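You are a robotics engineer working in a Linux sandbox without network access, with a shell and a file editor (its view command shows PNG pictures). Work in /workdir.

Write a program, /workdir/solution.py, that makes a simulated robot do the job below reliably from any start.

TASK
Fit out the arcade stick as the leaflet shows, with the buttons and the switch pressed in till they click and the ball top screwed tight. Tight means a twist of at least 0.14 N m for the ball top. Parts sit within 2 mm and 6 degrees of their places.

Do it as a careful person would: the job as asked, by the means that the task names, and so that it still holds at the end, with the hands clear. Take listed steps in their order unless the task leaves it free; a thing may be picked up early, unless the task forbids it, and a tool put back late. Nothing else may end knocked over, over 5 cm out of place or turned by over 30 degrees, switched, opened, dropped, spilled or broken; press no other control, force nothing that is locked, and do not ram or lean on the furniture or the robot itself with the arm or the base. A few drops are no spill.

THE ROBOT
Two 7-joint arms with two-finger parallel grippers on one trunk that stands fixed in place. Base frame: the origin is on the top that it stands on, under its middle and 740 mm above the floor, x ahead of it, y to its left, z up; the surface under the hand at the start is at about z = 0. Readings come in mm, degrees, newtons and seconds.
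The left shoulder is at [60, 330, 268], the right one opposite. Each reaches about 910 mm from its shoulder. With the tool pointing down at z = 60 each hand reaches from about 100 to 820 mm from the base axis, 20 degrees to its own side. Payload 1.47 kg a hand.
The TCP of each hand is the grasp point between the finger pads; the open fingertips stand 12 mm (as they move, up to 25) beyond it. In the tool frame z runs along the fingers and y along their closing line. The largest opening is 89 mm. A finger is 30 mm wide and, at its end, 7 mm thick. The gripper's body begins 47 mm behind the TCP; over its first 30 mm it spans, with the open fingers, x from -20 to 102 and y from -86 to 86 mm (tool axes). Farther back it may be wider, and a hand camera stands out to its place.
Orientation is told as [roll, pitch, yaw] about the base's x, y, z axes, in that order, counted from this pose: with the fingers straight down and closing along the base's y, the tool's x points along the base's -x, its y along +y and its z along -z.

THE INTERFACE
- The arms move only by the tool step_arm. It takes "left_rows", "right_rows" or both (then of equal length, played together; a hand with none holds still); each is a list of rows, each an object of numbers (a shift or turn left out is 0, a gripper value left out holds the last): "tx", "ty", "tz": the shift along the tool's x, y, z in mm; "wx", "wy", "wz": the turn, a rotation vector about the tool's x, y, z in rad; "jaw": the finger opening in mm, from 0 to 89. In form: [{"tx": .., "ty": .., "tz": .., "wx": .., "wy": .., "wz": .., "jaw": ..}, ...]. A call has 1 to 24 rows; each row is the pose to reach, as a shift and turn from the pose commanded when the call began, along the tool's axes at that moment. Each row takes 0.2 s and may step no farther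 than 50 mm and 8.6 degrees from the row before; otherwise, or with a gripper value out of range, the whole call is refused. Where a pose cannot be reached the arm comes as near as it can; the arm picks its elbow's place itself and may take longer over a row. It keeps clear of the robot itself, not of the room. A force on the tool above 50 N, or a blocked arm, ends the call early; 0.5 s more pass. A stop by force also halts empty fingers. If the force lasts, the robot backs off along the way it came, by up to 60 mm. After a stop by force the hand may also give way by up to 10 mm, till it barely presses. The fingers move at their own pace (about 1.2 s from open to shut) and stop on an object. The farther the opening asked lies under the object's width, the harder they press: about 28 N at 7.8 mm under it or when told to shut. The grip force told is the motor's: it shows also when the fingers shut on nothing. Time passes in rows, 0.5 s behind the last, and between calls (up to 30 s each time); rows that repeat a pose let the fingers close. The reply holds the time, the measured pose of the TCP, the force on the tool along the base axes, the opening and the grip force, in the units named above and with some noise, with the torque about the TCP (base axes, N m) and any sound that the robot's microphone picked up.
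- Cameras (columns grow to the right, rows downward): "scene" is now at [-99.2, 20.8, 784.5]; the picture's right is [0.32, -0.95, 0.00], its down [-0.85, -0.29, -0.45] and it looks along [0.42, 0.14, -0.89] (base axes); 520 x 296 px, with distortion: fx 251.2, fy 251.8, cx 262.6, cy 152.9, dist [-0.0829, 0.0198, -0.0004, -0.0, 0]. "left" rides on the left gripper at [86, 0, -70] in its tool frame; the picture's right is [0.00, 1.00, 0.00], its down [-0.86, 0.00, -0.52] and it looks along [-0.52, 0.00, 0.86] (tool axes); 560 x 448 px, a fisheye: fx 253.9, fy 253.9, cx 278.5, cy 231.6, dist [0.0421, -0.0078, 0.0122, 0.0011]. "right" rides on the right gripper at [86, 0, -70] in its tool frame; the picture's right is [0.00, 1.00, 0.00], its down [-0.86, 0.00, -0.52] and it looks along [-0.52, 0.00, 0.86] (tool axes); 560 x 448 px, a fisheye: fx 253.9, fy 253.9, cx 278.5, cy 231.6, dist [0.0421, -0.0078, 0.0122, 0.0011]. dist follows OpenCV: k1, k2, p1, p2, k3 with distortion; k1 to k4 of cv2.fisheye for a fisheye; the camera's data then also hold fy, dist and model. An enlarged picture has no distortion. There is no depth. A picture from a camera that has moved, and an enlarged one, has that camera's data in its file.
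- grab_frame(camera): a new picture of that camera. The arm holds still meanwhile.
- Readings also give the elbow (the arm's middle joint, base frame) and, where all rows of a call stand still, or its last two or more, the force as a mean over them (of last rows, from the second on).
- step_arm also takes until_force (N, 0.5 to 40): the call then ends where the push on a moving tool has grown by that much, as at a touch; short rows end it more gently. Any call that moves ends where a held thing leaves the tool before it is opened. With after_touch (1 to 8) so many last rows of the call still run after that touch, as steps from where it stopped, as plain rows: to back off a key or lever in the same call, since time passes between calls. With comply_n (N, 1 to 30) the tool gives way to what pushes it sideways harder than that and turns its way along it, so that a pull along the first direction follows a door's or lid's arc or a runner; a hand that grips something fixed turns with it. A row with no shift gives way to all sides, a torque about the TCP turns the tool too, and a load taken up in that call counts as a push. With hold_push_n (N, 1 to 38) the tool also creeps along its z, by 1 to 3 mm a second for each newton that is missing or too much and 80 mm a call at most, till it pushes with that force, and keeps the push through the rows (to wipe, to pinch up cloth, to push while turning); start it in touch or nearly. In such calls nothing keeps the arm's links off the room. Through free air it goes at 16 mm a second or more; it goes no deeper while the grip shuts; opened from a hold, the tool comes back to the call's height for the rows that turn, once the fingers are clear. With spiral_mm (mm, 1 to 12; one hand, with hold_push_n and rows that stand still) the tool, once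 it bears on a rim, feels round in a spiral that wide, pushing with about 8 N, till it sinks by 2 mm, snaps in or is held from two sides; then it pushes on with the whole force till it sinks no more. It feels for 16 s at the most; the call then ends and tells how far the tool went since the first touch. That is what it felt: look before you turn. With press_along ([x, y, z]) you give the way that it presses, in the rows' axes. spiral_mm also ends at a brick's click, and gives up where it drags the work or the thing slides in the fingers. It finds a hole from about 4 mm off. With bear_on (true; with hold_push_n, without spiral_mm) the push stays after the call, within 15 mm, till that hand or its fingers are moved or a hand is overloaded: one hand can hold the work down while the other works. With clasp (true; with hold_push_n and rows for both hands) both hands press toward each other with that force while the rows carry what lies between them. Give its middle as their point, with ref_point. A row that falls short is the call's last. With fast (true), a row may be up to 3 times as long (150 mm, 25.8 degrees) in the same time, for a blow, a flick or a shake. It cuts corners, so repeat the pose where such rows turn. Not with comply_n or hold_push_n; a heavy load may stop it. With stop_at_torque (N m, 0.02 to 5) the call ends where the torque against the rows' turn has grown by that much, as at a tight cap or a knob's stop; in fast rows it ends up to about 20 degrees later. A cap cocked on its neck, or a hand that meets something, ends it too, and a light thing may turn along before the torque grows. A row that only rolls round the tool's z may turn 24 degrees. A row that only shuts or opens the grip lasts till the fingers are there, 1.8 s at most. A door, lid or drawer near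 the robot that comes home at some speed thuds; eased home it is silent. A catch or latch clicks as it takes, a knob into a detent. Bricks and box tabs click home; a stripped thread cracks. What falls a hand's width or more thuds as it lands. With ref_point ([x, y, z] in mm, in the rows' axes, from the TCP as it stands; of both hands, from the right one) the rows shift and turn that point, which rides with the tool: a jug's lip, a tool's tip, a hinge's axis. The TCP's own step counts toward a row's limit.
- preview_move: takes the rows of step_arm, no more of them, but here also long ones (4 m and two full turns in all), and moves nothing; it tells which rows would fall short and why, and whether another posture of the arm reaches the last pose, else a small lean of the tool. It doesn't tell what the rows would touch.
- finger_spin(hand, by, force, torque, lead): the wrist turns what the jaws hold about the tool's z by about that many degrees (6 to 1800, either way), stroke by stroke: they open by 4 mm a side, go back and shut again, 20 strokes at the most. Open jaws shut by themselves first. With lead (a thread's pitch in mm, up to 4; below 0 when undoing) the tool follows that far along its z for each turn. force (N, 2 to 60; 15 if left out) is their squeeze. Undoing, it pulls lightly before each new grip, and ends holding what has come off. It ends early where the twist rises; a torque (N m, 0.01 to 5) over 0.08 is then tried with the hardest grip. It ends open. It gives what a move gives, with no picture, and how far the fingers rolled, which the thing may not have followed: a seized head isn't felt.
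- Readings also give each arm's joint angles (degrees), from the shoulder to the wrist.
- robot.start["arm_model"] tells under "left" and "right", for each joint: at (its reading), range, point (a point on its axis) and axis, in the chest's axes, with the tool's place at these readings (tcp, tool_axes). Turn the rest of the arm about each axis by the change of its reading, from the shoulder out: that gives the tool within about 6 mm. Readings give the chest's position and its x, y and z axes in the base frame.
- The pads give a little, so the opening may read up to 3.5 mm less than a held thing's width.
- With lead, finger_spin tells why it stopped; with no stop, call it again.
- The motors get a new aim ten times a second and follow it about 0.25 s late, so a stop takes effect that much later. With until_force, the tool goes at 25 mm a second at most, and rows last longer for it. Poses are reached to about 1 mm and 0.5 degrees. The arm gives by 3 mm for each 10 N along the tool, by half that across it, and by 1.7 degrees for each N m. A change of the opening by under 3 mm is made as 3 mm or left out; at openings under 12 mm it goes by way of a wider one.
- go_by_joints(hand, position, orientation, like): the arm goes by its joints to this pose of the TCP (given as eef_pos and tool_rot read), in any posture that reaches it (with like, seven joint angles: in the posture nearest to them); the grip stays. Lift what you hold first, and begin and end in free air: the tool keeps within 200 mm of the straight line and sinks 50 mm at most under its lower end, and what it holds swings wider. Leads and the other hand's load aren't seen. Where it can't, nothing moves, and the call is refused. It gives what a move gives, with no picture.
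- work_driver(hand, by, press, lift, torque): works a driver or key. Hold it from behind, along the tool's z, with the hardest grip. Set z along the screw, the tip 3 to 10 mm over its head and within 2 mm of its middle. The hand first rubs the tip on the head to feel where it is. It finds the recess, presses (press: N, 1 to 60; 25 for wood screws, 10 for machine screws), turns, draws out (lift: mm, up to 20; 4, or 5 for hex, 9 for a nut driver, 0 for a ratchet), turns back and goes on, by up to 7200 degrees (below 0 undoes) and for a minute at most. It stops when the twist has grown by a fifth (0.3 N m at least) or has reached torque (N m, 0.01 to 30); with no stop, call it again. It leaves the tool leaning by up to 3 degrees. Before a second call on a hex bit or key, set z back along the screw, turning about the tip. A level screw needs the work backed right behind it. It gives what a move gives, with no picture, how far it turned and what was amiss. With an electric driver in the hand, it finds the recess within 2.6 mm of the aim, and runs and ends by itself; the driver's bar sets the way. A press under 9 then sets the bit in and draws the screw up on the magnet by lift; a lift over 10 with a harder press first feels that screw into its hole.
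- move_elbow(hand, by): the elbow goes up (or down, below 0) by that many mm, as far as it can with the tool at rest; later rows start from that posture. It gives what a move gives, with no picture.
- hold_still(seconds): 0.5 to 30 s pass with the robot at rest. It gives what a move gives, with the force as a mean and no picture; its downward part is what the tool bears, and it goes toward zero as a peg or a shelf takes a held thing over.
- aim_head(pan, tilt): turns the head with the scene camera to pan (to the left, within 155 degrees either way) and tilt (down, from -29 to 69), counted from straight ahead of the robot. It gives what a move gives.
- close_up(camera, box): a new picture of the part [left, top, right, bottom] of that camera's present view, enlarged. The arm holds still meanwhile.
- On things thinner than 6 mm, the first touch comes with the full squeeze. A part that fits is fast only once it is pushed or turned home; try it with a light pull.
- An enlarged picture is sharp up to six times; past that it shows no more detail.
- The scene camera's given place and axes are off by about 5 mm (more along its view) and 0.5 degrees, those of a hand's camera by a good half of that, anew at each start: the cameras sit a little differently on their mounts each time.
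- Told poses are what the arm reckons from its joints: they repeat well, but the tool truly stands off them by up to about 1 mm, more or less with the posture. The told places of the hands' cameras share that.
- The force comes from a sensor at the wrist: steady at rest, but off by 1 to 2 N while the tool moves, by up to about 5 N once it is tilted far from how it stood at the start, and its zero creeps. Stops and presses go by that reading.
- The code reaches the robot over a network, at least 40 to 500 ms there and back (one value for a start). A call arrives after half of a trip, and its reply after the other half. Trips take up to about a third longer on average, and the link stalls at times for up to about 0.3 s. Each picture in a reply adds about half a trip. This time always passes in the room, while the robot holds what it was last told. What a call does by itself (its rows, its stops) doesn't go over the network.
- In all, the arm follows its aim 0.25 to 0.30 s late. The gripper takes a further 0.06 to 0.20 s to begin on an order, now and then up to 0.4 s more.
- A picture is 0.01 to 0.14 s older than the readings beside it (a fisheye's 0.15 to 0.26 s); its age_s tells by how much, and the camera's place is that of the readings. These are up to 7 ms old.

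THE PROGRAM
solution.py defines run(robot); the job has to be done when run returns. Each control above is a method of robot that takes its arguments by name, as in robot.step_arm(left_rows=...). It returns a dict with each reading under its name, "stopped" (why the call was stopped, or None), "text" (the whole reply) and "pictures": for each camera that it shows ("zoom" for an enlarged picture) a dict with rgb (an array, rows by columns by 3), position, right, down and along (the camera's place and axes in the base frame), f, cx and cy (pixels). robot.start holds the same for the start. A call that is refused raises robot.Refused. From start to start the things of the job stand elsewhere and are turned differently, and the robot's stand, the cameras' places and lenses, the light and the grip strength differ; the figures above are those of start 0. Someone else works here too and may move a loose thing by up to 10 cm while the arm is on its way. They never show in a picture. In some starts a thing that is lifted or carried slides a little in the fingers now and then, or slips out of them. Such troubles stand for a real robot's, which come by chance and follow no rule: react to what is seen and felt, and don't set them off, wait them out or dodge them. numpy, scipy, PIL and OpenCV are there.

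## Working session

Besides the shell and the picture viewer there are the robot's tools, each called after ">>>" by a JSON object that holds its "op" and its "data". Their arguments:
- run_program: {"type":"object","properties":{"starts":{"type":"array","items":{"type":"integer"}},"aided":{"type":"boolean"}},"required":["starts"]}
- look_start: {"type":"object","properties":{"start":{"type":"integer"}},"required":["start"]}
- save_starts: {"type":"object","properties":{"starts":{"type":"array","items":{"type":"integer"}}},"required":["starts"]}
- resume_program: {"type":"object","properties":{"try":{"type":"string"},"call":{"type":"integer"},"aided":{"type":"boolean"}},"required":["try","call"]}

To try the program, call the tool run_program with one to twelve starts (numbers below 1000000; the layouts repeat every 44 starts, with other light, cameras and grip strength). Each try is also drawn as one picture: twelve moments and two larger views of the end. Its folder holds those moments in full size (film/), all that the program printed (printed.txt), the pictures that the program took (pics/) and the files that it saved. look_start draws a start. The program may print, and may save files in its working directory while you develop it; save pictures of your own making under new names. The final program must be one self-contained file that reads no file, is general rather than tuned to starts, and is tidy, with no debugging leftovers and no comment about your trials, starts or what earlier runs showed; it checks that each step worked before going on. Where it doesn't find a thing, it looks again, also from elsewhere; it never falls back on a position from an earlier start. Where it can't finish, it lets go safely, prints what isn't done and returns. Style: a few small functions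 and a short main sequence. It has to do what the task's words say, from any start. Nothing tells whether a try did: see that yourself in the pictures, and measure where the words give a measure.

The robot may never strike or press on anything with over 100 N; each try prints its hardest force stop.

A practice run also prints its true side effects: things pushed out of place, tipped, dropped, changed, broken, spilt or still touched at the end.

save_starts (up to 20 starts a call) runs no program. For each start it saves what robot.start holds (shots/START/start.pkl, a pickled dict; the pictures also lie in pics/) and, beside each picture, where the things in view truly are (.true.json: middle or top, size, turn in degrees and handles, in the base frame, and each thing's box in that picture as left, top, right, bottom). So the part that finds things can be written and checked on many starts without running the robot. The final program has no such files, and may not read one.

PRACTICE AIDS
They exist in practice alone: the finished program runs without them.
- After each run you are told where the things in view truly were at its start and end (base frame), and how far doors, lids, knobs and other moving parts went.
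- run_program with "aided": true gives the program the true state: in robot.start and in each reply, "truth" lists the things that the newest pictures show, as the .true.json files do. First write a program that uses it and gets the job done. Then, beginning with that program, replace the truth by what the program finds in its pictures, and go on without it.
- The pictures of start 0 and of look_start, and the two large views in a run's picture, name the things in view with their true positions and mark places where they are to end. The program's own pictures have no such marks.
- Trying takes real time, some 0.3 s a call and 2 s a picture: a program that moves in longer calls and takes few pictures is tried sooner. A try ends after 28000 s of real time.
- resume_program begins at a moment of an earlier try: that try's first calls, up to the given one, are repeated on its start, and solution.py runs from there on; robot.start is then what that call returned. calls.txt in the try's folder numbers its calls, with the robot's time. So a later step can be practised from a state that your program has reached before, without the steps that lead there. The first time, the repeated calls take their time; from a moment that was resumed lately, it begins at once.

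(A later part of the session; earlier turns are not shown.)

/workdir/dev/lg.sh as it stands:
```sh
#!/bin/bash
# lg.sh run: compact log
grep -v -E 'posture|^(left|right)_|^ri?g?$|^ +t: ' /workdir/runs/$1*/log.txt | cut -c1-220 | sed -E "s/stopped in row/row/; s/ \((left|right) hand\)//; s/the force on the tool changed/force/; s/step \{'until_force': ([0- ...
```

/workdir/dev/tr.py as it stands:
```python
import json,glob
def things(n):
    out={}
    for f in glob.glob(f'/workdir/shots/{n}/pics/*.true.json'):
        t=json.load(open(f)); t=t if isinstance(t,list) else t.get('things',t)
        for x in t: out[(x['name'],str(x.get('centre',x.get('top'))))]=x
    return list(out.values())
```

```bash
cd /workdir; dev/lg.sh 021_start16; echo; dev/lg.sh 021_start1
```

```text
survey 70 [290. -29.9 0. ] t0.0
== the black sleeve call 70 t=104
 merit the black sleeve 0.96
 merit the black washer 0.07
 inspect 74 left [254. 166. 2.] [227.3 166.2 9. ] t91.2
 confirm 79 [229.5 165.1 11.6] t90.0 moved [ 2.2 -1. 2.7] err [ 1. -0.3 1.6] tilt 90
80x uf8 [257. 166.5 55.4] F [ 0.1 -0.3 1.1] w 24.8 
81x uf6 [256.7 166.4 38. ] F [0.7 0.3 1. ] w 24.8 row 1: force 
 picked 83 left hold [-26.7 -0.1 27.1] t120.1 lean 30 w 11.6
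86x uf5 [353.8 42.6 88.2] F [0. 0.1 0.9] w 11.6 
87x step {'until_force': 2.5} [354. 42.7 85.5] F [ 0.3 -0.1 1.5] w 11.6 row 5: force 
 merit the black sleeve 0.86
 merit the black washer 0.00
 inspect 93 left [340.1 19.9 55. ] [338.1 17.3 55.5] t3.3
 confirm 98 [338.1 17.3 55.1] t0.1 moved [-0.8 -0.4 -0.3] err [ 0.1 0.3 -0.4] tilt 0
99x uf8 [338.6 17.8 121.5] F [0.3 0.3 0.3] w 24.4 
100x uf6 [338.1 16.8 99.9] F [0.3 0.3 0.4] w 24.4 
 picked 102 left hold [ 0.2 -0.3 44.9] t179.9 lean 0 w 12.4
 load 105 foot moved [-0.1 0.3 0.5] turn [-0. 0. -0.1] err [-0.5 -0.2 0.2] tilt 0
 case [289.8 -30.4] -0.15 moved 0.5
109x uf5 [278.2 57.9 127.6] F [0.2 0. 0.7] w 12.4 row 8: force 
110x step {'hold_push_n': 8, 'spiral_mm': 4} [277.5 58. 96.8] F [0.8 1.2 0.9] w 11.6 row 3: it sank and bears again, or is 
111x uf5 [277.4 57.7 99.4] F [0.6 0.5 0.3] w 11.6 
== the black washer call 113 t=178
 merit the black washer 1.00
 merit the black sleeve 0.19
 inspect 117 left [302. 180. 2.] [302.7 179.2 11.9] t0.1
 confirm 122 [302.5 178.5 12.5] t0.4 moved [-0.3 -0.7 0.7] err [ 0.5 -0.5 0.5] tilt 0
123x uf8 [302.3 178. 53.7] F [0. 0.6 0.1] w 49.6 
124x uf6 [302.5 179. 33.8] F [0.2 0.6 0.4] w 49.6 
 picked 126 left hold [-0.2 0.3 21.4] t179.9 lean 0 w 38.0
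 load 129 foot moved [-0.2 0.2 -0.2] turn [-0. -0. -0.1] err [ 0.2 -0.3 0.8] tilt 0
 case [289.7 -30.2] -0.14 moved 0.2
133x uf5 [278.3 57.7 108.7] F [0.4 0.4 0.4] w 38.0 
134x uf2 [277.1 57.9 99.3] F [0.1 0.3 0.4] w 38.0 
135x uf3 [277.5 57.6 80.9] F [0.1 0.1 0.2] w 38.0 
139x uf4 [278.5 57.4 82.4] F [0.9 0. 0.5] w 21.6 row 9: force 
 touch 0.2
== the red ball call 140 t=218
 merit the red ball 0.52
 merit the red large button 0.92
 inspect 150 right [126. -32. 2.] None
 merit the red ball 0.62
 merit the red large button 0.98
 inspect 154 right [ 516. -358. 2.] None
 merit the red ball 0.88
 merit the red large button 0.68
 inspect 159 right [222. 348. 2.] [224.4 343.8 1.2] t0.0
 bore None tilt 0 [ 0.4 -0.2 0.8] tilt 127
 confirm 164 [224.3 344.2 0.6] t0.0 moved [-0.2 0.4 -0.7] err [0.3 0.2 0.2] tilt 127
165x uf8 [224. 344.1 55.4] F [0.1 0.3 0.2] w 46.8 
166x uf6 [224.2 344.6 35.6] F [0.1 0.3 0.1] w 46.8 
 bore 128.8 off tilt 129 [0.3 0.2 0.2] tilt 127
 picked 168 right hold [-14.3 0.1 4.8] t51.1 lean 0 w 34.0
174x uf5 [ 423.4 -471.7 39.7] F [0. 0.6 0. ] w 34.0 
175x step {'until_force': 2.5} [ 423.2 -472.3 33.9] F [-0.2 0.5 0.6] w 34.0 row 8: force 
 merit the red ball 1.00
 merit the red large button 0.78
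 inspect 181 right [ 416. -472. 0.] [ 415.3 -472.7 -0.3] t0.0
 bore 105.1 off tilt 105 [-0.7 -0.7 -0.7] tilt 102
 confirm 186 [ 431.8 -472.2 21.2] t105.1 moved [0.5 0.3 0.6] err [-0.2 -0.3 -0.1] tilt 102
187x uf8 [ 406.7 -472.6 53.4] F [0.2 0.6 0.2] w 46.8 
188x uf6 [ 406.3 -472.8 33.2] F [0.3 0.7 0.4] w 46.8 
 bore None tilt 105 [-0.2 0.7 -0.1] tilt 102
 picked 190 right hold [-18.2 -0.1 21.5] t105.2 lean 30 w 33.5
 ! swing 191 right it found no way there; nothing [-21. -26. -1. 165. 40. 17. 122.] -> [ -48. 12. 0. 128. 57. 78. -141.] [ 455.8 -486.2 155. ]
 ! swing 192 right it found no way there; nothing [-21. -26. -1. 165. 40. 17. 122.] -> [ -49. 4. 0. 126. 55. 84. -132.] [ 455.9 -486.1 230. ]
 ! swing 194 right it found no way there; nothing [-28. -37. 1. 159. 26. 33. 134.] -> [ -48. 12. 0. 128. 57. 78. -141.] [ 455.8 -486.2 155. ]
199x uf5 [ 456. -486. 33.] F [ 0.2 0.5 -0.1] w 33.5 
200x step {'until_force': 2.5} [ 455.9 -486.4 27.2] F [0.1 0.5 0.6] w 33.5 row 8: force 
 merit the red ball 0.99
 merit the red large button 0.73
 inspect 206 right [ 464. -472. 0.] [ 461.6 -475.2 0.5] t0.0
 bore None tilt 0 [-0.4 -0.2 0.1] tilt 0
 confirm 211 [ 461.8 -474.9 -0.1] t0.0 moved [ 0.3 0.2 -0.6] err [-0.2 0.1 -0.5] tilt 0
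212x uf8 [ 461.5 -474.7 54.8] F [0. 0.5 0.3] w 46.4 
213x uf6 [ 461.9 -475.9 34.4] F [0.2 0.4 0.3] w 46.4 
 bore None tilt 0 [-0.2 0.1 -0.5] tilt 0
 picked 215 right hold [ 0.1 -0. 34.5] t180.0 lean 0 w 34.8
 bore 1.2 off tilt 91 [-0.4 0.7 0.4] tilt 90
 shown 221 [ 0.1 -0. 34.5] t180.0
 load 226 foot moved [-1.5 -0. 1.7] turn [ 0. -0.1 -0.1] err [ 1.1 -1.4 -1.1] tilt 1
 case [289.9 -30.1] -0.09 moved 0.2
230x uf3 [277.7 58.3 124.8] F [0.2 0.1 0.6] w 34.8 row 11: the force on the tool change 
231x step {'hold_push_n': 6, 'spiral_mm': 2} [277.4 57.6 124.2] F [-5.6 -0.3 5.9] w 34.8 
232x step {'hold_push_n': 5} [277.6 57.1 123.1] F [-5.3 0.2 3.4] w 34.8 
233x uf9 [277.6 57.1 123.1] F [0.1 0.6 0. ] w 34.8 row 8: force 
234x fing {'by': 1800, 'force': 25, 'torque': 0.2, 'lead': 1} [277.4 57.1 120.4] F [0.4 0.5 0.1] w 50.8 
 , tilt: [-4.4, 63.9] fingers rolled: 910.0 strokes: 6
235x fing {'by': 1800, 'force': 25, 'torque': 0.2, 'lead': 1} [277.3 57.8 117.8] F [0.6 0.5 0.6] w 50.8 
 , tilt: [-4.4, 63.9] fingers rolled: 900.0 strokes: 6
236x fing {'by': 1800, 'force': 25, 'torque': 0.2, 'lead': 1} [277.3 57.4 117.3] F [0.7 0.8 0.5] w 51.1 the twist at the wrist rose to the torque asked for 
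 , tilt: [-4.4, 63.9] fingers rolled: 133.0 strokes: 3 stopped: the twist at the wrist rose to the torque asked for
calls 241 cpu 29 wall 841

/workdir/runs/021_start1/log.txt:survey 71 [289.6 -29.6 0. ] t0.0
/workdir/runs/021_start1/log.txt:== the black sleeve call 71 t=102
/workdir/runs/021_start1/log.txt: merit the black sleeve 0.82
/workdir/runs/021_start1/log.txt: merit the black washer -0.07
/workdir/runs/021_start1/log.txt: inspect 76 left [348. 308. 2.] [346.6 328. 6.5] t87.1
/workdir/runs/021_start1/log.txt: confirm 81 [346.1 328.1 5.8] t87.7 moved [-0.5 0.1 -0.7] err [-0.5 -0.4 0.5] tilt 90
/workdir/runs/021_start1/log.txt: 82 uf8 [345.1 301.6 50.3] F [-0.1 -0.3 0.8] w 25.0 
/workdir/runs/021_start1/log.txt: 83 uf6 [344. 300.7 31.4] F [-0.1 0.3 1.7] w 25.0 
/workdir/runs/021_start1/log.txt: picked 85 left hold [-24.3 -0. 28.3] t119.9 lean 28 w 11.5
/workdir/runs/021_start1/log.txt: 88 uf5 [351.1 41.2 89.7] F [-0.2 0.4 -0.7] w 11.5 
/workdir/runs/021_start1/log.txt: 89 step {'until_force': 2.5} [352. 41.3 85.5] F [-0.1 0.6 0. ] w 11.5 row 7: force 
/workdir/runs/021_start1/log.txt: merit the black sleeve 0.86
/workdir/runs/021_start1/log.txt: merit the black washer 0.00
/workdir/runs/021_start1/log.txt: inspect 95 left [339.6 20.4 55. ] [340.6 21.9 56.6] t2.5
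/workdir/runs/021_start1/log.txt: confirm 100 [338.9 20.6 54.4] t2.3 moved [-2.4 -1.5 -2.2] err [-0.8 0.1 -1.1] tilt 180
/workdir/runs/021_start1/log.txt: 101 uf8 [338.7 21.7 119.7] F [-0.2 0. -0.1] w 24.0 
/workdir/runs/021_start1/log.txt: 102 uf6 [339.2 21. 100. ] F [ 0. -0.1 0.2] w 24.0 
/workdir/runs/021_start1/log.txt: picked 104 left hold [ 0.1 0.1 45.6] t179.6 lean 0 w 12.5
/workdir/runs/021_start1/log.txt: load 107 foot moved [-0.9 0.2 0.5] turn [ 0. -3.2 -0.1] err [-1.1 -0.6 -1.6] tilt 180
/workdir/runs/021_start1/log.txt: case [289.4 -30. ] -0.02 moved 0.4
/workdir/runs/021_start1/log.txt: 111 uf5 [275.3 57. 127.6] F [-0.1 -0.2 0. ] w 12.5 row 8: force 
/workdir/runs/021_start1/log.txt: 112 step {'hold_push_n': 8, 'spiral_mm': 4} [275.6 57.3 96.5] F [ 0.2 -0.3 0.4] w 12.2 row 3: it sank and bears again, or is 
/workdir/runs/021_start1/log.txt: 113 uf5 [275.4 57.3 100.8] F [ 0.1 -0.2 0. ] w 12.2 
/workdir/runs/021_start1/log.txt:== the black washer call 115 t=177
/workdir/runs/021_start1/log.txt: merit the black washer 0.04
/workdir/runs/021_start1/log.txt: inspect 120 left [228. 398. 2.] None
/workdir/runs/021_start1/log.txt: merit the black washer 0.76
/workdir/runs/021_start1/log.txt: merit the black sleeve 0.22
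/workdir/runs/021_start1/log.txt: inspect 123 left [284. 200. 2.] [282.9 198.9 11.5] t0.1
/workdir/runs/021_start1/log.txt: confirm 128 [283.5 198.6 12.2] t0.3 moved [ 0.6 -0.2 0.7] err [-0.4 -0.4 0.2] tilt 0
/workdir/runs/021_start1/log.txt: 129 uf8 [283.6 198.8 53.9] F [ 0.1 -0.2 0.1] w 49.6 
/workdir/runs/021_start1/log.txt: 130 uf6 [284.2 198.4 34.1] F [ 0.2 -0.3 0. ] w 49.6 
/workdir/runs/021_start1/log.txt: picked 132 left hold [ 0. 0. 22.1] t179.9 lean 0 w 38.1
/workdir/runs/021_start1/log.txt: load 135 foot moved [-0.1 0.3 0. ] turn [ 0. 0. -0.1] err [0.1 0.1 0.2] tilt 0
/workdir/runs/021_start1/log.txt: case [289.6 -29.7] -0.03 moved 0.3
/workdir/runs/021_start1/log.txt: 139 uf5 [277.7 58.3 108.6] F [ 0.2 -0.2 0.2] w 38.1 
/workdir/runs/021_start1/log.txt: 140 uf2 [277.6 58.5 100.4] F [0.2 0. 0. ] w 38.1 
/workdir/runs/021_start1/log.txt: 141 uf3 [277.6 58.8 82.3] F [ 0.3 -0.1 0. ] w 38.1 
/workdir/runs/021_start1/log.txt: 145 uf4 [277.9 58. 82.2] F [ 0.4 -0.2 0.6] w 22.1 row 9: force 
/workdir/runs/021_start1/log.txt: touch 0.0
/workdir/runs/021_start1/log.txt:== the red ball call 146 t=222
/workdir/runs/021_start1/log.txt: merit the red ball 0.59
/workdir/runs/021_start1/log.txt: merit the red large button 0.99
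/workdir/runs/021_start1/log.txt: inspect 150 left [120. -28. 2.] None
/workdir/runs/021_start1/log.txt: merit the red ball 0.60
/workdir/runs/021_start1/log.txt: merit the red large button 0.98
/workdir/runs/021_start1/log.txt: inspect 153 left [438. -58. 2.] None
/workdir/runs/021_start1/log.txt: merit the red ball 1.00
/workdir/runs/021_start1/log.txt: merit the red large button 0.73
/workdir/runs/021_start1/log.txt: inspect 156 left [ 52. 218. 2.] [ 55.5 217.9 -1.2] t0.0
/workdir/runs/021_start1/log.txt: bore None tilt 0 [ 0.5 0.9 -1.6] tilt 0
/workdir/runs/021_start1/log.txt: confirm 169 [ 55.7 217. 0.1] t0.0 moved [ 0.2 -0.9 1.2] err [ 0.7 -0. -0.3] tilt 0
/workdir/runs/021_start1/log.txt: 170 uf8 [ 63.7 210.4 51.9] F [0. 0.3 0.9] w 46.4 
/workdir/runs/021_start1/log.txt: 171 uf6 [ 62.6 209. 30.9] F [0.3 0.5 0.5] w 46.4 
/workdir/runs/021_start1/log.txt: bore None tilt 0 [ 0.7 1. -0.3] tilt 1
/workdir/runs/021_start1/log.txt: picked 173 right hold [ 7.3 -7.4 30.8] t144.7 lean 35 w 33.6
/workdir/runs/021_start1/log.txt: 180 uf5 [ 482.1 -432.2 36.1] F [0.1 0.2 0.6] w 33.6 
/workdir/runs/021_start1/log.txt: 181 step {'until_force': 2.5} [ 482.3 -432.5 30.9] F [0. 0.2 0.9] w 33.6 row 9: force 
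/workdir/runs/021_start1/log.txt: merit the red ball 1.00
/workdir/runs/021_start1/log.txt: merit the red large button 0.75
/workdir/runs/021_start1/log.txt: inspect 187 right [ 488. -424. 0.] [ 487.8 -423.2 0. ] t0.0
/workdir/runs/021_start1/log.txt: bore None tilt 0 [-0.2 -0.2 -0.4] tilt 0
/workdir/runs/021_start1/log.txt: confirm 192 [ 487.8 -423.3 -0. ] t0.0 moved [ 0. -0.2 -0. ] err [-0.2 -0.3 -0.4] tilt 0
/workdir/runs/021_start1/log.txt: 193 uf8 [ 487.6 -423.3 54.8] F [0.3 0.1 0.8] w 47.4 
/workdir/runs/021_start1/log.txt: 194 uf6 [ 487.8 -423.5 35.4] F [0.5 0.4 1.1] w 47.4 
/workdir/runs/021_start1/log.txt: bore None tilt 0 [ 0.8 -0.3 -0.4] tilt 0
/workdir/runs/021_start1/log.txt: picked 196 right hold [-0. 0. 35.5] t180.0 lean 0 w 34.9
/workdir/runs/021_start1/log.txt: bore 1.4 off tilt 91 [-0.3 0.2 0.6] tilt 90
/workdir/runs/021_start1/log.txt: shown 201 [-0. 0. 35.5] t180.0
/workdir/runs/021_start1/log.txt: load 206 foot moved [-2. -0.2 2.2] turn [ 0. 0.1 -0.1] err [ 1.3 -1.6 -2.5] tilt 1
/workdir/runs/021_start1/log.txt: case [290.6 -30. ] 0.06 moved 1.0
/workdir/runs/021_start1/log.txt: 210 uf3 [277.8 59.5 127.2] F [0.9 0.1 1.1] w 34.9 row 12: the force on the tool change 
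/workdir/runs/021_start1/log.txt: 211 step {'hold_push_n': 6, 'spiral_mm': 2} [278. 58.4 125.5] F [-2.6 -1.9 11.6] w 34.9 
/workdir/runs/021_start1/log.txt: 212 step {'hold_push_n': 5} [278. 58.5 125. ] F [0.1 3.6 3.1] w 34.9 
/workdir/runs/021_start1/log.txt: 213 uf9 [278. 58.4 125. ] F [ 0.6 3.6 -0.3] w 34.9 row 8: force 
/workdir/runs/021_start1/log.txt: 214 fing {'by': 1800, 'force': 25, 'torque': 0.2, 'lead': 1} [278.3 58.3 122.7] F [0.1 0.1 0.4] w 51.2 
/workdir/runs/021_start1/log.txt: , tilt: [-2.5, 67.6] fingers rolled: 910.0 strokes: 6
/workdir/runs/021_start1/log.txt: 215 fing {'by': 1800, 'force': 25, 'torque': 0.2, 'lead': 1} [278.4 58.9 120.7] F [-0.4 0.4 0.4] w 51.2 
/workdir/runs/021_start1/log.txt: , tilt: [-2.5, 67.6] fingers rolled: 900.0 strokes: 6
/workdir/runs/021_start1/log.txt: 216 fing {'by': 1800, 'force': 25, 'torque': 0.2, 'lead': 1} [278.6 58.3 120.2] F [-0.4 0.6 0.5] w 50.9 the twist at the wrist rose to the torque asked for 
/workdir/runs/021_start1/log.txt: , tilt: [-2.5, 67.6] fingers rolled: 132.0 strokes: 3 stopped: the twist at the wrist rose to the torque asked for
/workdir/runs/021_start1/log.txt:calls 221 cpu 24 wall 773
/workdir/runs/021_start16/log.txt:survey 70 [290. -29.9 0. ] t0.0
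/workdir/runs/021_start16/log.txt:== the black sleeve call 70 t=104
/workdir/runs/021_start16/log.txt: merit the black sleeve 0.96
/workdir/runs/021_start16/log.txt: merit the black washer 0.07
/workdir/runs/021_start16/log.txt: inspect 74 left [254. 166. 2.] [227.3 166.2 9. ] t91.2
/workdir/runs/021_start16/log.txt: confirm 79 [229.5 165.1 11.6] t90.0 moved [ 2.2 -1. 2.7] err [ 1. -0.3 1.6] tilt 90
/workdir/runs/021_start16/log.txt: 80 uf8 [257. 166.5 55.4] F [ 0.1 -0.3 1.1] w 24.8 
/workdir/runs/021_start16/log.txt: 81 uf6 [256.7 166.4 38. ] F [0.7 0.3 1. ] w 24.8 row 1: force 
/workdir/runs/021_start16/log.txt: picked 83 left hold [-26.7 -0.1 27.1] t120.1 lean 30 w 11.6
/workdir/runs/021_start16/log.txt: 86 uf5 [353.8 42.6 88.2] F [0. 0.1 0.9] w 11.6 
/workdir/runs/021_start16/log.txt: 87 step {'until_force': 2.5} [354. 42.7 85.5] F [ 0.3 -0.1 1.5] w 11.6 row 5: force 
/workdir/runs/021_start16/log.txt: merit the black sleeve 0.86
/workdir/runs/021_start16/log.txt: merit the black washer 0.00
/workdir/runs/021_start16/log.txt: inspect 93 left [340.1 19.9 55. ] [338.1 17.3 55.5] t3.3
/workdir/runs/021_start16/log.txt: confirm 98 [338.1 17.3 55.1] t0.1 moved [-0.8 -0.4 -0.3] err [ 0.1 0.3 -0.4] tilt 0
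/workdir/runs/021_start16/log.txt: 99 uf8 [338.6 17.8 121.5] F [0.3 0.3 0.3] w 24.4 
/workdir/runs/021_start16/log.txt: 100 uf6 [338.1 16.8 99.9] F [0.3 0.3 0.4] w 24.4 
/workdir/runs/021_start16/log.txt: picked 102 left hold [ 0.2 -0.3 44.9] t179.9 lean 0 w 12.4
/workdir/runs/021_start16/log.txt: load 105 foot moved [-0.1 0.3 0.5] turn [-0. 0. -0.1] err [-0.5 -0.2 0.2] tilt 0
/workdir/runs/021_start16/log.txt: case [289.8 -30.4] -0.15 moved 0.5
/workdir/runs/021_start16/log.txt: 109 uf5 [278.2 57.9 127.6] F [0.2 0. 0.7] w 12.4 row 8: force 
/workdir/runs/021_start16/log.txt: 110 step {'hold_push_n': 8, 'spiral_mm': 4} [277.5 58. 96.8] F [0.8 1.2 0.9] w 11.6 row 3: it sank and bears again, or is 
/workdir/runs/021_start16/log.txt: 111 uf5 [277.4 57.7 99.4] F [0.6 0.5 0.3] w 11.6 
/workdir/runs/021_start16/log.txt:== the black washer call 113 t=178
/workdir/runs/021_start16/log.txt: merit the black washer 1.00
/workdir/runs/021_start16/log.txt: merit the black sleeve 0.19
< truncated lines 204-227 >
....3 344.2 0.6] t0.0 moved [-0.2 0.4 -0.7] err [0.3 0.2 0.2] tilt 127
/workdir/runs/021_start16/log.txt: 165 uf8 [224. 344.1 55.4] F [0.1 0.3 0.2] w 46.8 
/workdir/runs/021_start16/log.txt: 166 uf6 [224.2 344.6 35.6] F [0.1 0.3 0.1] w 46.8 
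/workdir/runs/021_start16/log.txt: bore 128.8 off tilt 129 [0.3 0.2 0.2] tilt 127
/workdir/runs/021_start16/log.txt: picked 168 right hold [-14.3 0.1 4.8] t51.1 lean 0 w 34.0
/workdir/runs/021_start16/log.txt: 174 uf5 [ 423.4 -471.7 39.7] F [0. 0.6 0. ] w 34.0 
/workdir/runs/021_start16/log.txt: 175 step {'until_force': 2.5} [ 423.2 -472.3 33.9] F [-0.2 0.5 0.6] w 34.0 row 8: force 
/workdir/runs/021_start16/log.txt: merit the red ball 1.00
/workdir/runs/021_start16/log.txt: merit the red large button 0.78
/workdir/runs/021_start16/log.txt: inspect 181 right [ 416. -472. 0.] [ 415.3 -472.7 -0.3] t0.0
/workdir/runs/021_start16/log.txt: bore 105.1 off tilt 105 [-0.7 -0.7 -0.7] tilt 102
/workdir/runs/021_start16/log.txt: confirm 186 [ 431.8 -472.2 21.2] t105.1 moved [0.5 0.3 0.6] err [-0.2 -0.3 -0.1] tilt 102
/workdir/runs/021_start16/log.txt: 187 uf8 [ 406.7 -472.6 53.4] F [0.2 0.6 0.2] w 46.8 
/workdir/runs/021_start16/log.txt: 188 uf6 [ 406.3 -472.8 33.2] F [0.3 0.7 0.4] w 46.8 
/workdir/runs/021_start16/log.txt: bore None tilt 105 [-0.2 0.7 -0.1] tilt 102
/workdir/runs/021_start16/log.txt: picked 190 right hold [-18.2 -0.1 21.5] t105.2 lean 30 w 33.5
/workdir/runs/021_start16/log.txt: ! swing 191 right it found no way there; nothing [-21. -26. -1. 165. 40. 17. 122.] -> [ -48. 12. 0. 128. 57. 78. -141.] [ 455.8 -486.2 155. ]
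/workdir/runs/021_start16/log.txt: ! swing 192 right it found no way there; nothing [-21. -26. -1. 165. 40. 17. 122.] -> [ -49. 4. 0. 126. 55. 84. -132.] [ 455.9 -486.1 230. ]
/workdir/runs/021_start16/log.txt: ! swing 194 right it found no way there; nothing [-28. -37. 1. 159. 26. 33. 134.] -> [ -48. 12. 0. 128. 57. 78. -141.] [ 455.8 -486.2 155. ]
/workdir/runs/021_start16/log.txt: 199 uf5 [ 456. -486. 33.] F [ 0.2 0.5 -0.1] w 33.5 
/workdir/runs/021_start16/log.txt: 200 step {'until_force': 2.5} [ 455.9 -486.4 27.2] F [0.1 0.5 0.6] w 33.5 row 8: force 
/workdir/runs/021_start16/log.txt: merit the red ball 0.99
/workdir/runs/021_start16/log.txt: merit the red large button 0.73
/workdir/runs/021_start16/log.txt: inspect 206 right [ 464. -472. 0.] [ 461.6 -475.2 0.5] t0.0
/workdir/runs/021_start16/log.txt: bore None tilt 0 [-0.4 -0.2 0.1] tilt 0
/workdir/runs/021_start16/log.txt: confirm 211 [ 461.8 -474.9 -0.1] t0.0 moved [ 0.3 0.2 -0.6] err [-0.2 0.1 -0.5] tilt 0
/workdir/runs/021_start16/log.txt: 212 uf8 [ 461.5 -474.7 54.8] F [0. 0.5 0.3] w 46.4 
/workdir/runs/021_start16/log.txt: 213 uf6 [ 461.9 -475.9 34.4] F [0.2 0.4 0.3] w 46.4 
/workdir/runs/021_start16/log.txt: bore None tilt 0 [-0.2 0.1 -0.5] tilt 0
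/workdir/runs/021_start16/log.txt: picked 215 right hold [ 0.1 -0. 34.5] t180.0 lean 0 w 34.8
/workdir/runs/021_start16/log.txt: bore 1.2 off tilt 91 [-0.4 0.7 0.4] tilt 90
/workdir/runs/021_start16/log.txt: shown 221 [ 0.1 -0. 34.5] t180.0
/workdir/runs/021_start16/log.txt: load 226 foot moved [-1.5 -0. 1.7] turn [ 0. -0.1 -0.1] err [ 1.1 -1.4 -1.1] tilt 1
/workdir/runs/021_start16/log.txt: case [289.9 -30.1] -0.09 moved 0.2
/workdir/runs/021_start16/log.txt: 230 uf3 [277.7 58.3 124.8] F [0.2 0.1 0.6] w 34.8 row 11: the force on the tool change 
/workdir/runs/021_start16/log.txt: 231 step {'hold_push_n': 6, 'spiral_mm': 2} [277.4 57.6 124.2] F [-5.6 -0.3 5.9] w 34.8 
/workdir/runs/021_start16/log.txt: 232 step {'hold_push_n': 5} [277.6 57.1 123.1] F [-5.3 0.2 3.4] w 34.8 
/workdir/runs/021_start16/log.txt: 233 uf9 [277.6 57.1 123.1] F [0.1 0.6 0. ] w 34.8 row 8: force 
/workdir/runs/021_start16/log.txt: 234 fing {'by': 1800, 'force': 25, 'torque': 0.2, 'lead': 1} [277.4 57.1 120.4] F [0.4 0.5 0.1] w 50.8 
/workdir/runs/021_start16/log.txt: , tilt: [-4.4, 63.9] fingers rolled: 910.0 strokes: 6
/workdir/runs/021_start16/log.txt: 235 fing {'by': 1800, 'force': 25, 'torque': 0.2, 'lead': 1} [277.3 57.8 117.8] F [0.6 0.5 0.6] w 50.8 
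/workdir/runs/021_start16/log.txt: , tilt: [-4.4, 63.9] fingers rolled: 900.0 strokes: 6
/workdir/runs/021_start16/log.txt: 236 fing {'by': 1800, 'force': 25, 'torque': 0.2, 'lead': 1} [277.3 57.4 117.3] F [0.7 0.8 0.5] w 51.1 the twist at the wrist rose to the torque asked for 
/workdir/runs/021_start16/log.txt: , tilt: [-4.4, 63.9] fingers rolled: 133.0 strokes: 3 stopped: the twist at the wrist rose to the torque asked for
/workdir/runs/021_start16/log.txt:calls 241 cpu 29 wall 841
/workdir/runs/021_start19/log.txt:survey 71 [340.2 20.4 0. ] t0.0
/workdir/runs/021_start19/log.txt:== the black sleeve call 71 t=114
/workdir/runs/021_start19/log.txt: merit the black sleeve 0.92
/workdir/runs/021_start19/log.txt: merit the black washer 0.14
/workdir/runs/021_start19/log.txt: inspect 76 left [530. 310. 2.] [529.6 311.6 -0.2] t0.1
/workdir/runs/021_start19/log.txt: confirm 81 [529.5 311.7 -0. ] t0.2 moved [-0.1 0. 0.1] err [-0.4 0.6 -0.5] tilt 0
/workdir/runs/021_start19/log.txt: 82 uf8 [530.3 312.9 65.5] F [-0.2 0.1 -0.1] w 24.8 
/workdir/runs/021_start19/log.txt: 83 uf6 [529.6 311.2 45.7] F [-0.1 -0.2 -0.1] w 24.8 
/workdir/runs/021_start19/log.txt: picked 85 left hold [-0.1 0.1 45.6] t179.9 lean 0 w 11.8
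/workdir/runs/021_start19/log.txt: load 88 foot moved [-0.7 -0.1 0.7] turn [ 0. -0.1 -0. ] err [-0.8 -0.8 -0.9] tilt 0
/workdir/runs/021_start19/log.txt: case [339.6 19.8] -0.31 moved 0.9
/workdir/runs/021_start19/log.txt: 92 uf5 [328.3 107.9 100.6] F [-3.2 0.1 1.4] w 11.8 
/workdir/runs/021_start19/log.txt:== the black washer call 94 t=153
/workdir/runs/021_start19/log.txt: merit the black washer 0.22
/workdir/runs/021_start19/log.txt: inspect 99 left [280. 450. 2.] None
/workdir/runs/021_start19/log.txt: merit the black washer 0.82
/workdir/runs/021_start19/log.txt: merit the black sleeve 0.21
/workdir/runs/021_start19/log.txt: inspect 102 left [344. 226. 2.] [341.4 227.5 11. ] t2.8
/workdir/runs/021_start19/log.txt: confirm 107 [343. 225.7 13.1] t3.9 moved [ 1.6 -1.8 2.1] err [-0.1 -0.3 1.1] tilt 0
/workdir/runs/021_start19/log.txt: 108 uf8 [343.3 225.2 54.9] F [0. 0. 0.1] w 50.0 
/workdir/runs/021_start19/log.txt: 109 uf6 [342.6 225.4 34.5] F [ 0.1 -0.1 -0.2] w 50.0 
/workdir/runs/021_start19/log.txt: picked 111 left hold [-0.1 -0.4 21.7] t179.9 lean 0 w 36.6
/workdir/runs/021_start19/log.txt: load 114 foot moved [-0.3 0. 0.7] turn [0. 0. 0.1] err [-0.1 0.5 0.2] tilt 0
/workdir/runs/021_start19/log.txt: case [339.6 20.3] -0.29 moved 0.5
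/workdir/runs/021_start19/log.txt: 118 uf5 [327.2 108.6 109. ] F [0. 0.1 0.1] w 35.9 
/workdir/runs/021_start19/log.txt: 119 uf2 [328.3 107.6 105.9] F [0. 0.2 0.5] w 35.9 row 9: force 
/workdir/runs/021_start19/log.txt: 120 uf5 [328.3 108.5 108.8] F [0. 0.2 0. ] w 35.9 
/workdir/runs/021_start19/log.txt: 121 uf2 [328.6 108.2 105.5] F [0. 0.2 0.8] w 35.9 row 9: force 
/workdir/runs/021_start19/log.txt: 122 uf5 [327.1 108.4 109.2] F [-0.2 0.2 -0.1] w 35.9 
/workdir/runs/021_start19/log.txt: 123 uf2 [327.8 109.1 105.6] F [-0.2 0.2 0.1] w 35.9 row 8: force 
/workdir/runs/021_start19/log.txt: 124 uf5 [327.5 108. 109.2] F [ 0. 0.9 -0.2] w 35.9 
/workdir/runs/021_start19/log.txt: 125 uf2 [328.2 107.7 101.1] F [ 0. 0.3 -0.1] w 35.9 
/workdir/runs/021_start19/log.txt: 126 uf3 [328.9 107.4 83.2] F [0.1 0.1 0. ] w 35.9 
/workdir/runs/021_start19/log.txt: 130 uf4 [328.1 108.5 82.4] F [-0.1 0.2 0.9] w 21.5 row 8: force 
/workdir/runs/021_start19/log.txt: touch 0.2
/workdir/runs/021_start19/log.txt:== the red ball call 131 t=210
/workdir/runs/021_start19/log.txt: merit the red ball 0.61
/workdir/runs/021_start19/log.txt: merit the red large button 0.99
/workdir/runs/021_start19/log.txt: inspect 139 right [ 318. -358. 2.] None
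/workdir/runs/021_start19/log.txt: merit the red ball 0.56
/workdir/runs/021_start19/log.txt: merit the red large button 0.96
/workdir/runs/021_start19/log.txt: inspect 143 right [108. 160. 2.] None
/workdir/runs/021_start19/log.txt: merit the red ball 0.78
/workdir/runs/021_start19/log.txt: merit the red large button 0.72
/workdir/runs/021_start19/log.txt: inspect 152 left [438. 396. 2.] [435.8 393.9 -0.5] t0.0
/workdir/runs/021_start19/log.txt: bore None tilt 0 [-2.2 0.9 -0.9] tilt 103
/workdir/runs/021_start19/log.txt: confirm 157 [437.5 393.7 0.7] t0.0 moved [ 1.7 -0.3 1.2] err [-0.5 0.7 0.3] tilt 103
/workdir/runs/021_start19/log.txt: 158 uf8 [437.1 392.8 55.4] F [0. 0.2 0.1] w 47.4 
/workdir/runs/021_start19/log.txt: 159 uf6 [437.6 394.4 36. ] F [-0.2 0.4 0.3] w 47.4 
/workdir/runs/021_start19/log.txt: bore None tilt 0 [-0.5 1.7 0.3] tilt 102
/workdir/runs/021_start19/log.txt: picked 161 left hold [ 0.1 -0.5 35. ] t180.0 lean 0 w 33.7
/workdir/runs/021_start19/log.txt: bore None tilt 90 [0.6 0. 0. ] tilt 19
/workdir/runs/021_start19/log.txt: ! show_ball its bore is not to be seen
/workdir/runs/021_start19/log.txt: 172 uf5 [ 151.6 -111.7 40.4] F [-0.1 0.2 0. ] w 33.7 
/workdir/runs/021_start19/log.txt: 173 step {'until_force': 2.5} [ 151.6 -112.1 35.6] F [0.2 0. 0.5] w 33.7 row 7: force 
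/workdir/runs/021_start19/log.txt: merit the red ball 0.94
/workdir/runs/021_start19/log.txt: merit the red large button 0.69
/workdir/runs/021_start19/log.txt: inspect 179 left [ 152. -112. 0.] [ 150.7 -112.6 -1.2] t0.0
/workdir/runs/021_start19/log.txt: bore 105.4 off tilt 105 [-1.3 0.4 -1.6] tilt 102
/workdir/runs/021_start19/log.txt: confirm 184 [156.5 -96.7 21.2] t105.4 moved [1.1 0.6 1.4] err [-0.2 1. -0.2] tilt 102
/workdir/runs/021_start19/log.txt: 185 uf8 [ 149.5 -116.6 54.2] F [0.1 0.1 0.2] w 46.2 
/workdir/runs/021_start19/log.txt: 186 uf6 [ 150.7 -116.9 34.9] F [-0.1 0.3 0.5] w 46.2 
/workdir/runs/021_start19/log.txt: bore None tilt 105 [-0.2 1. -0.2] tilt 102
/workdir/runs/021_start19/log.txt: picked 188 left hold [-18.9 -0. 16.5] t90.0 lean 15 w 33.7
/workdir/runs/021_start19/log.txt: 192 uf5 [552.5 377.9 32.7] F [ 0.5 -0.3 -0.5] w 33.3 
/workdir/runs/021_start19/log.txt: 193 step {'until_force': 2.5} [552.2 377.8 26.4] F [ 0.8 -0.2 0.5] w 33.3 row 9: force 
/workdir/runs/021_start19/log.txt: merit the red ball 0.97
/workdir/runs/021_start19/log.txt: merit the red large button 0.74
/workdir/runs/021_start19/log.txt: inspect 199 left [560. 392. 0.] [562.5 392.8 0.8] t0.0
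/workdir/runs/021_start19/log.txt: bore None tilt 0 [ 0.5 -0.2 0.4] tilt 32
/workdir/runs/021_start19/log.txt: confirm 204 [562.4 392.8 0.9] t0.0 moved [-0.1 -0. 0.1] err [ 0.4 -0.2 0.5] tilt 32
/workdir/runs/021_start19/log.txt: 205 uf8 [561.9 392.5 55.1] F [-0.4 -0.1 0.1] w 47.4 
/workdir/runs/021_start19/log.txt: 206 uf6 [563. 393.5 36. ] F [-0.3 0. 0. ] w 47.4 
/workdir/runs/021_start19/log.txt: bore None tilt 0 [-0.6 -0.2 0.5] tilt 33
/workdir/runs/021_start19/log.txt: picked 208 left hold [ 0.5 -0. 35.3] t179.9 lean 0 w 34.0
/workdir/runs/021_start19/log.txt: bore 31.8 off tilt 82 [ 0.2 -0.9 0.3] tilt 79
/workdir/runs/021_start19/log.txt: shown 213 [ 1.8 9.6 32.6] t148.1
/workdir/runs/021_start19/log.txt: ! swing 216 left it found no way there; nothing [ 7. -35. -0. 157. 93. 84. -123.] -> [ -2. -3. 0. 136. -23. 40. -0.] [509.8 387.2 155. ]
/workdir/runs/021_start19/log.txt: 220 uf5 [509.8 387.2 42.1] F [ 0.2 0. -0.5] w 33.7 
/workdir/runs/021_start19/log.txt: 221 step {'until_force': 2.5} [510.5 387. 34.7] F [ 0. -0.2 0.3] w 33.7 row 9: force 
/workdir/runs/021_start19/log.txt: merit the red ball 0.92
/workdir/runs/021_start19/log.txt: merit the red large button 0.64
/workdir/runs/021_start19/log.txt: inspect 227 left [512. 392. 0.] [509.6 386.8 -1.4] t0.0
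/workdir/runs/021_start19/log.txt: bore None tilt 0 [-0.4 -0.2 -1.8] tilt 0
/workdir/runs/021_start19/log.txt: confirm 232 [509.2 387.4 -0.4] t0.0 moved [-0.4 0.7 1. ] err [-0.8 0.4 -0.8] tilt 0
/workdir/runs/021_start19/log.txt: 233 uf8 [509.2 387.7 54.3] F [-0.1 0.3 -0.2] w 46.6 
/workdir/runs/021_start19/log.txt: 234 uf6 [509.3 387.8 34.3] F [0. 0.2 0.1] w 46.6 
/workdir/runs/021_start19/log.txt: bore None tilt 0 [-0.8 -0.6 -0.8] tilt 0
/workdir/runs/021_start19/log.txt: picked 236 left hold [ 0.1 -0.1 35. ] t179.7 lean 0 w 34.8
/workdir/runs/021_start19/log.txt: bore 1.6 off tilt 92 [ 0.1 -0.6 0.6] tilt 90
/workdir/runs/021_start19/log.txt: shown 241 [ 0.1 -0.1 35. ] t179.7
/workdir/runs/021_start19/log.txt: ! swing 244 left it found no way there; nothing [ 8. -35. -1. 157. 93. 84. -123.] -> [ 40. -18. 0. 148. -0. 50. 70.] [328.2 108.3 155. ]
/workdir/runs/021_start19/log.txt: ! swing 245 left it found no way there; nothing [ 8. -35. -1. 157. 93. 84. -123.] -> [ 40. -23. 0. 139. -0. 64. 70.] [328.2 108.3 230. ]
/workdir/runs/021_start19/log.txt: ! swing 247 left it found no way there; nothing [ 7. -35. -1. 157. 93. 84. -122.] -> [ 40. -18. 0. 148. -0. 50. 70.] [328.2 108.3 155. ]
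/workdir/runs/021_start19/log.txt: ! swing 249 left it found no way there; nothing [ 7. -35. -1. 157. 93. 84. -122.] -> [ 40. -23. 0. 139. -0. 64. 70.] [328.2 108.3 230. ]
/workdir/runs/021_start19/log.txt: ! swing 250 left it found no way there; nothing [ 7. -35. -1. 157. 93. 84. -122.] -> [ 40. -25. 0. 119. -0. 86. 70.] [328.2 108.3 360. ]
/workdir/runs/021_start19/log.txt: ! swing 252 left it found no way there; nothing [ 7. -35. -1. 157. 93. 84. -122.] -> [ 40. -18. 0. 148. -0. 50. 70.] [328.2 108.3 155. ]
/workdir/runs/021_start19/log.txt: ! swing 254 left it found no way there; nothing [ 7. -35. -1. 157. 93. 84. -122.] -> [ 40. -25. 0. 119. -0. 86. 70.] [328.2 108.3 360. ]
/workdir/runs/021_start19/log.txt: load 258 foot moved [-0.2 -0. -0.2] turn [-0. -0.1 0. ] err [-0.2 0.1 -0.1] tilt 1
/workdir/runs/021_start19/log.txt: case [339.5 20. ] -0.32 moved 0.3
/workdir/runs/021_start19/log.txt: 262 uf3 [327.9 108.3 125. ] F [0.1 0.3 0.3] w 34.4 row 10: force 
/workdir/runs/021_start19/log.txt: 263 step {'hold_push_n': 6, 'spiral_mm': 2} [327.9 108.4 124.7] F [0.5 0.4 0.2] w 34.0 row 3: it sank and bears again, or is 
/workdir/runs/021_start19/log.txt: 264 step {'hold_push_n': 5} [327.9 108.3 123.9] F [-1.2 0.6 4.7] w 34.0 
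/workdir/runs/021_start19/log.txt: 265 uf9 [327.9 108.3 123.9] F [ 0. -0.6 -0.3] w 34.0 row 8: force 
/workdir/runs/021_start19/log.txt: 266 fing {'by': 1800, 'force': 25, 'torque': 0.2, 'lead': 1} [328. 108.1 121.7] F [0.1 0.1 0.1] w 50.3 
/workdir/runs/021_start19/log.txt: , tilt: [-4.4, 64.4] fingers rolled: 970.0 strokes: 6
/workdir/runs/021_start19/log.txt: 267 fing {'by': 1800, 'force': 25, 'torque': 0.2, 'lead': 1} [327.5 108.4 119.9] F [ 0.2 0. -0.3] w 50.3 
/workdir/runs/021_start19/log.txt: , tilt: [-4.4, 64.4] fingers rolled: 900.0 strokes: 6
/workdir/runs/021_start19/log.txt: 268 fing {'by': 1800, 'force': 25, 'torque': 0.2, 'lead': 1} [327.3 108.2 119.8] F [ 0. 0. -0.2] w 49.6 the twist at the wrist rose to the torque asked for 
/workdir/runs/021_start19/log.txt: , tilt: [-4.4, 64.4] fingers rolled: 84.0 strokes: 3 stopped: the twist at the wrist rose to the torque asked for
/workdir/runs/021_start19/log.txt:calls 272 cpu 31 wall 937
```

```bash
cd /workdir; sed -i 's#runs/$1\*/log.txt#runs/$1/log.txt#' dev/lg.sh; cat dev/t_log.py; cat dev/lib.py; python dev/t_log.py 021_start9 190 235
```

```text
# t_log.py run [from] [to] [pattern]: overlays of the fits made in a debug run
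exec(open('/workdir/dev/t_rec.py').read().split("if __name__")[0])
path=glob.glob(f'/workdir/runs/{sys.argv[1]}*/views.pkl')[0]
H,V,s=load(path); POSES=pickle.load(open(path,'rb'))[2]
a,b=int(sys.argv[2]),int(sys.argv[3]); pat=sys.argv[4] if len(sys.argv)>4 else ''
NAMES={x.name:x for x in (LARGE,SMALL,SWITCH,SLEEVE,WASHER,BALL)}
ims=[]
for i,v in enumerate(V):
    n=v.tag[1]
    if not a<=n<=b: continue
    v.hand.mount=v.x['mount']; marks=[m for m in POSES if m[0]==i]
    if pat and not any(pat in m[4] for m in marks): continue
    if marks and marks[0][3] is not None:
        m=marks[0]; ims.append(draw(v,Part(NAMES[m[1]],m[2],None),m[3],f'{n} {m[4]}',400,1))
    else:
        im=cv2.resize(v.picture['rgb'],None,fx=400/560,fy=400/560,interpolation=cv2.INTER_AREA); cv2.putText(im,str(n),(2,12),0,.45,(255,255,0)); ims.append(im)
ims=ims[:20]; tile(ims,3 if len(ims)<=6 else 4 if len(ims)<=12 else 5,size=400 if len(ims)<=6 else 320 if len(ims)<=12 else 270); print(len(ims))
import glob,pickle,sys,json,time
sys.path.insert(0,'/workdir/dev')
from tr import things
exec(''.join(open(f).read() for f in sorted(glob.glob('/workdir/dev/src/*.py'))),globals())
np.set_printoptions(precision=2,suppress=True,linewidth=170)
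class Fake:
    Refused=KeyError
    def __init__(s,start): s.start=start
def load(path):
    log,start=pickle.load(open(path,'rb'))[:2]; R=Fake(start); H={n:Hand(R,n) for n in ('right','left')}; V=[]
    for tag,n,pic,pose,w,*x in log:
        v=View(H[n],pic); v.x=x[0] if x else {}
        if x and v.x['gains'] is not None: H[n].gains,H[n].mount=v.x['gains'],v.x['mount']
        v.tag,v.tool,v.opening,v.told=tag,pose,w,camera_pose(pose,pic); V.append(v)
    return H,V,start
def start_views(n):
    start=pickle.load(open(f'/workdir/shots/{n}/start.pkl','rb')); R=Fake(start); H={k:Hand(R,k) for k in ('right','left')}
    return H,[View(H[k],start['pictures'][k]) for k in H]
def tile(ims,cols,path='/tmp/m.png',size=None):
    if size: ims=[cv2.resize(i,None,fx=size/max(i.shape[:2]),fy=size/max(i.shape[:2]),interpolation=cv2.INTER_AREA) for i in ims]
    h=max(i.shape[0] for i in ims); w=max(i.shape[1] for i in ims); M=np.zeros((-(-len(ims)//cols)*h,cols*w,3),np.uint8)
    for k,i in enumerate(ims): M[k//cols*h:k//cols*h+i.shape[0],k%cols*w:k%cols*w+i.shape[1]]=i if i.ndim==3 else i[...,None]
    cv2.imwrite(path,M[...,::-1])
8
```

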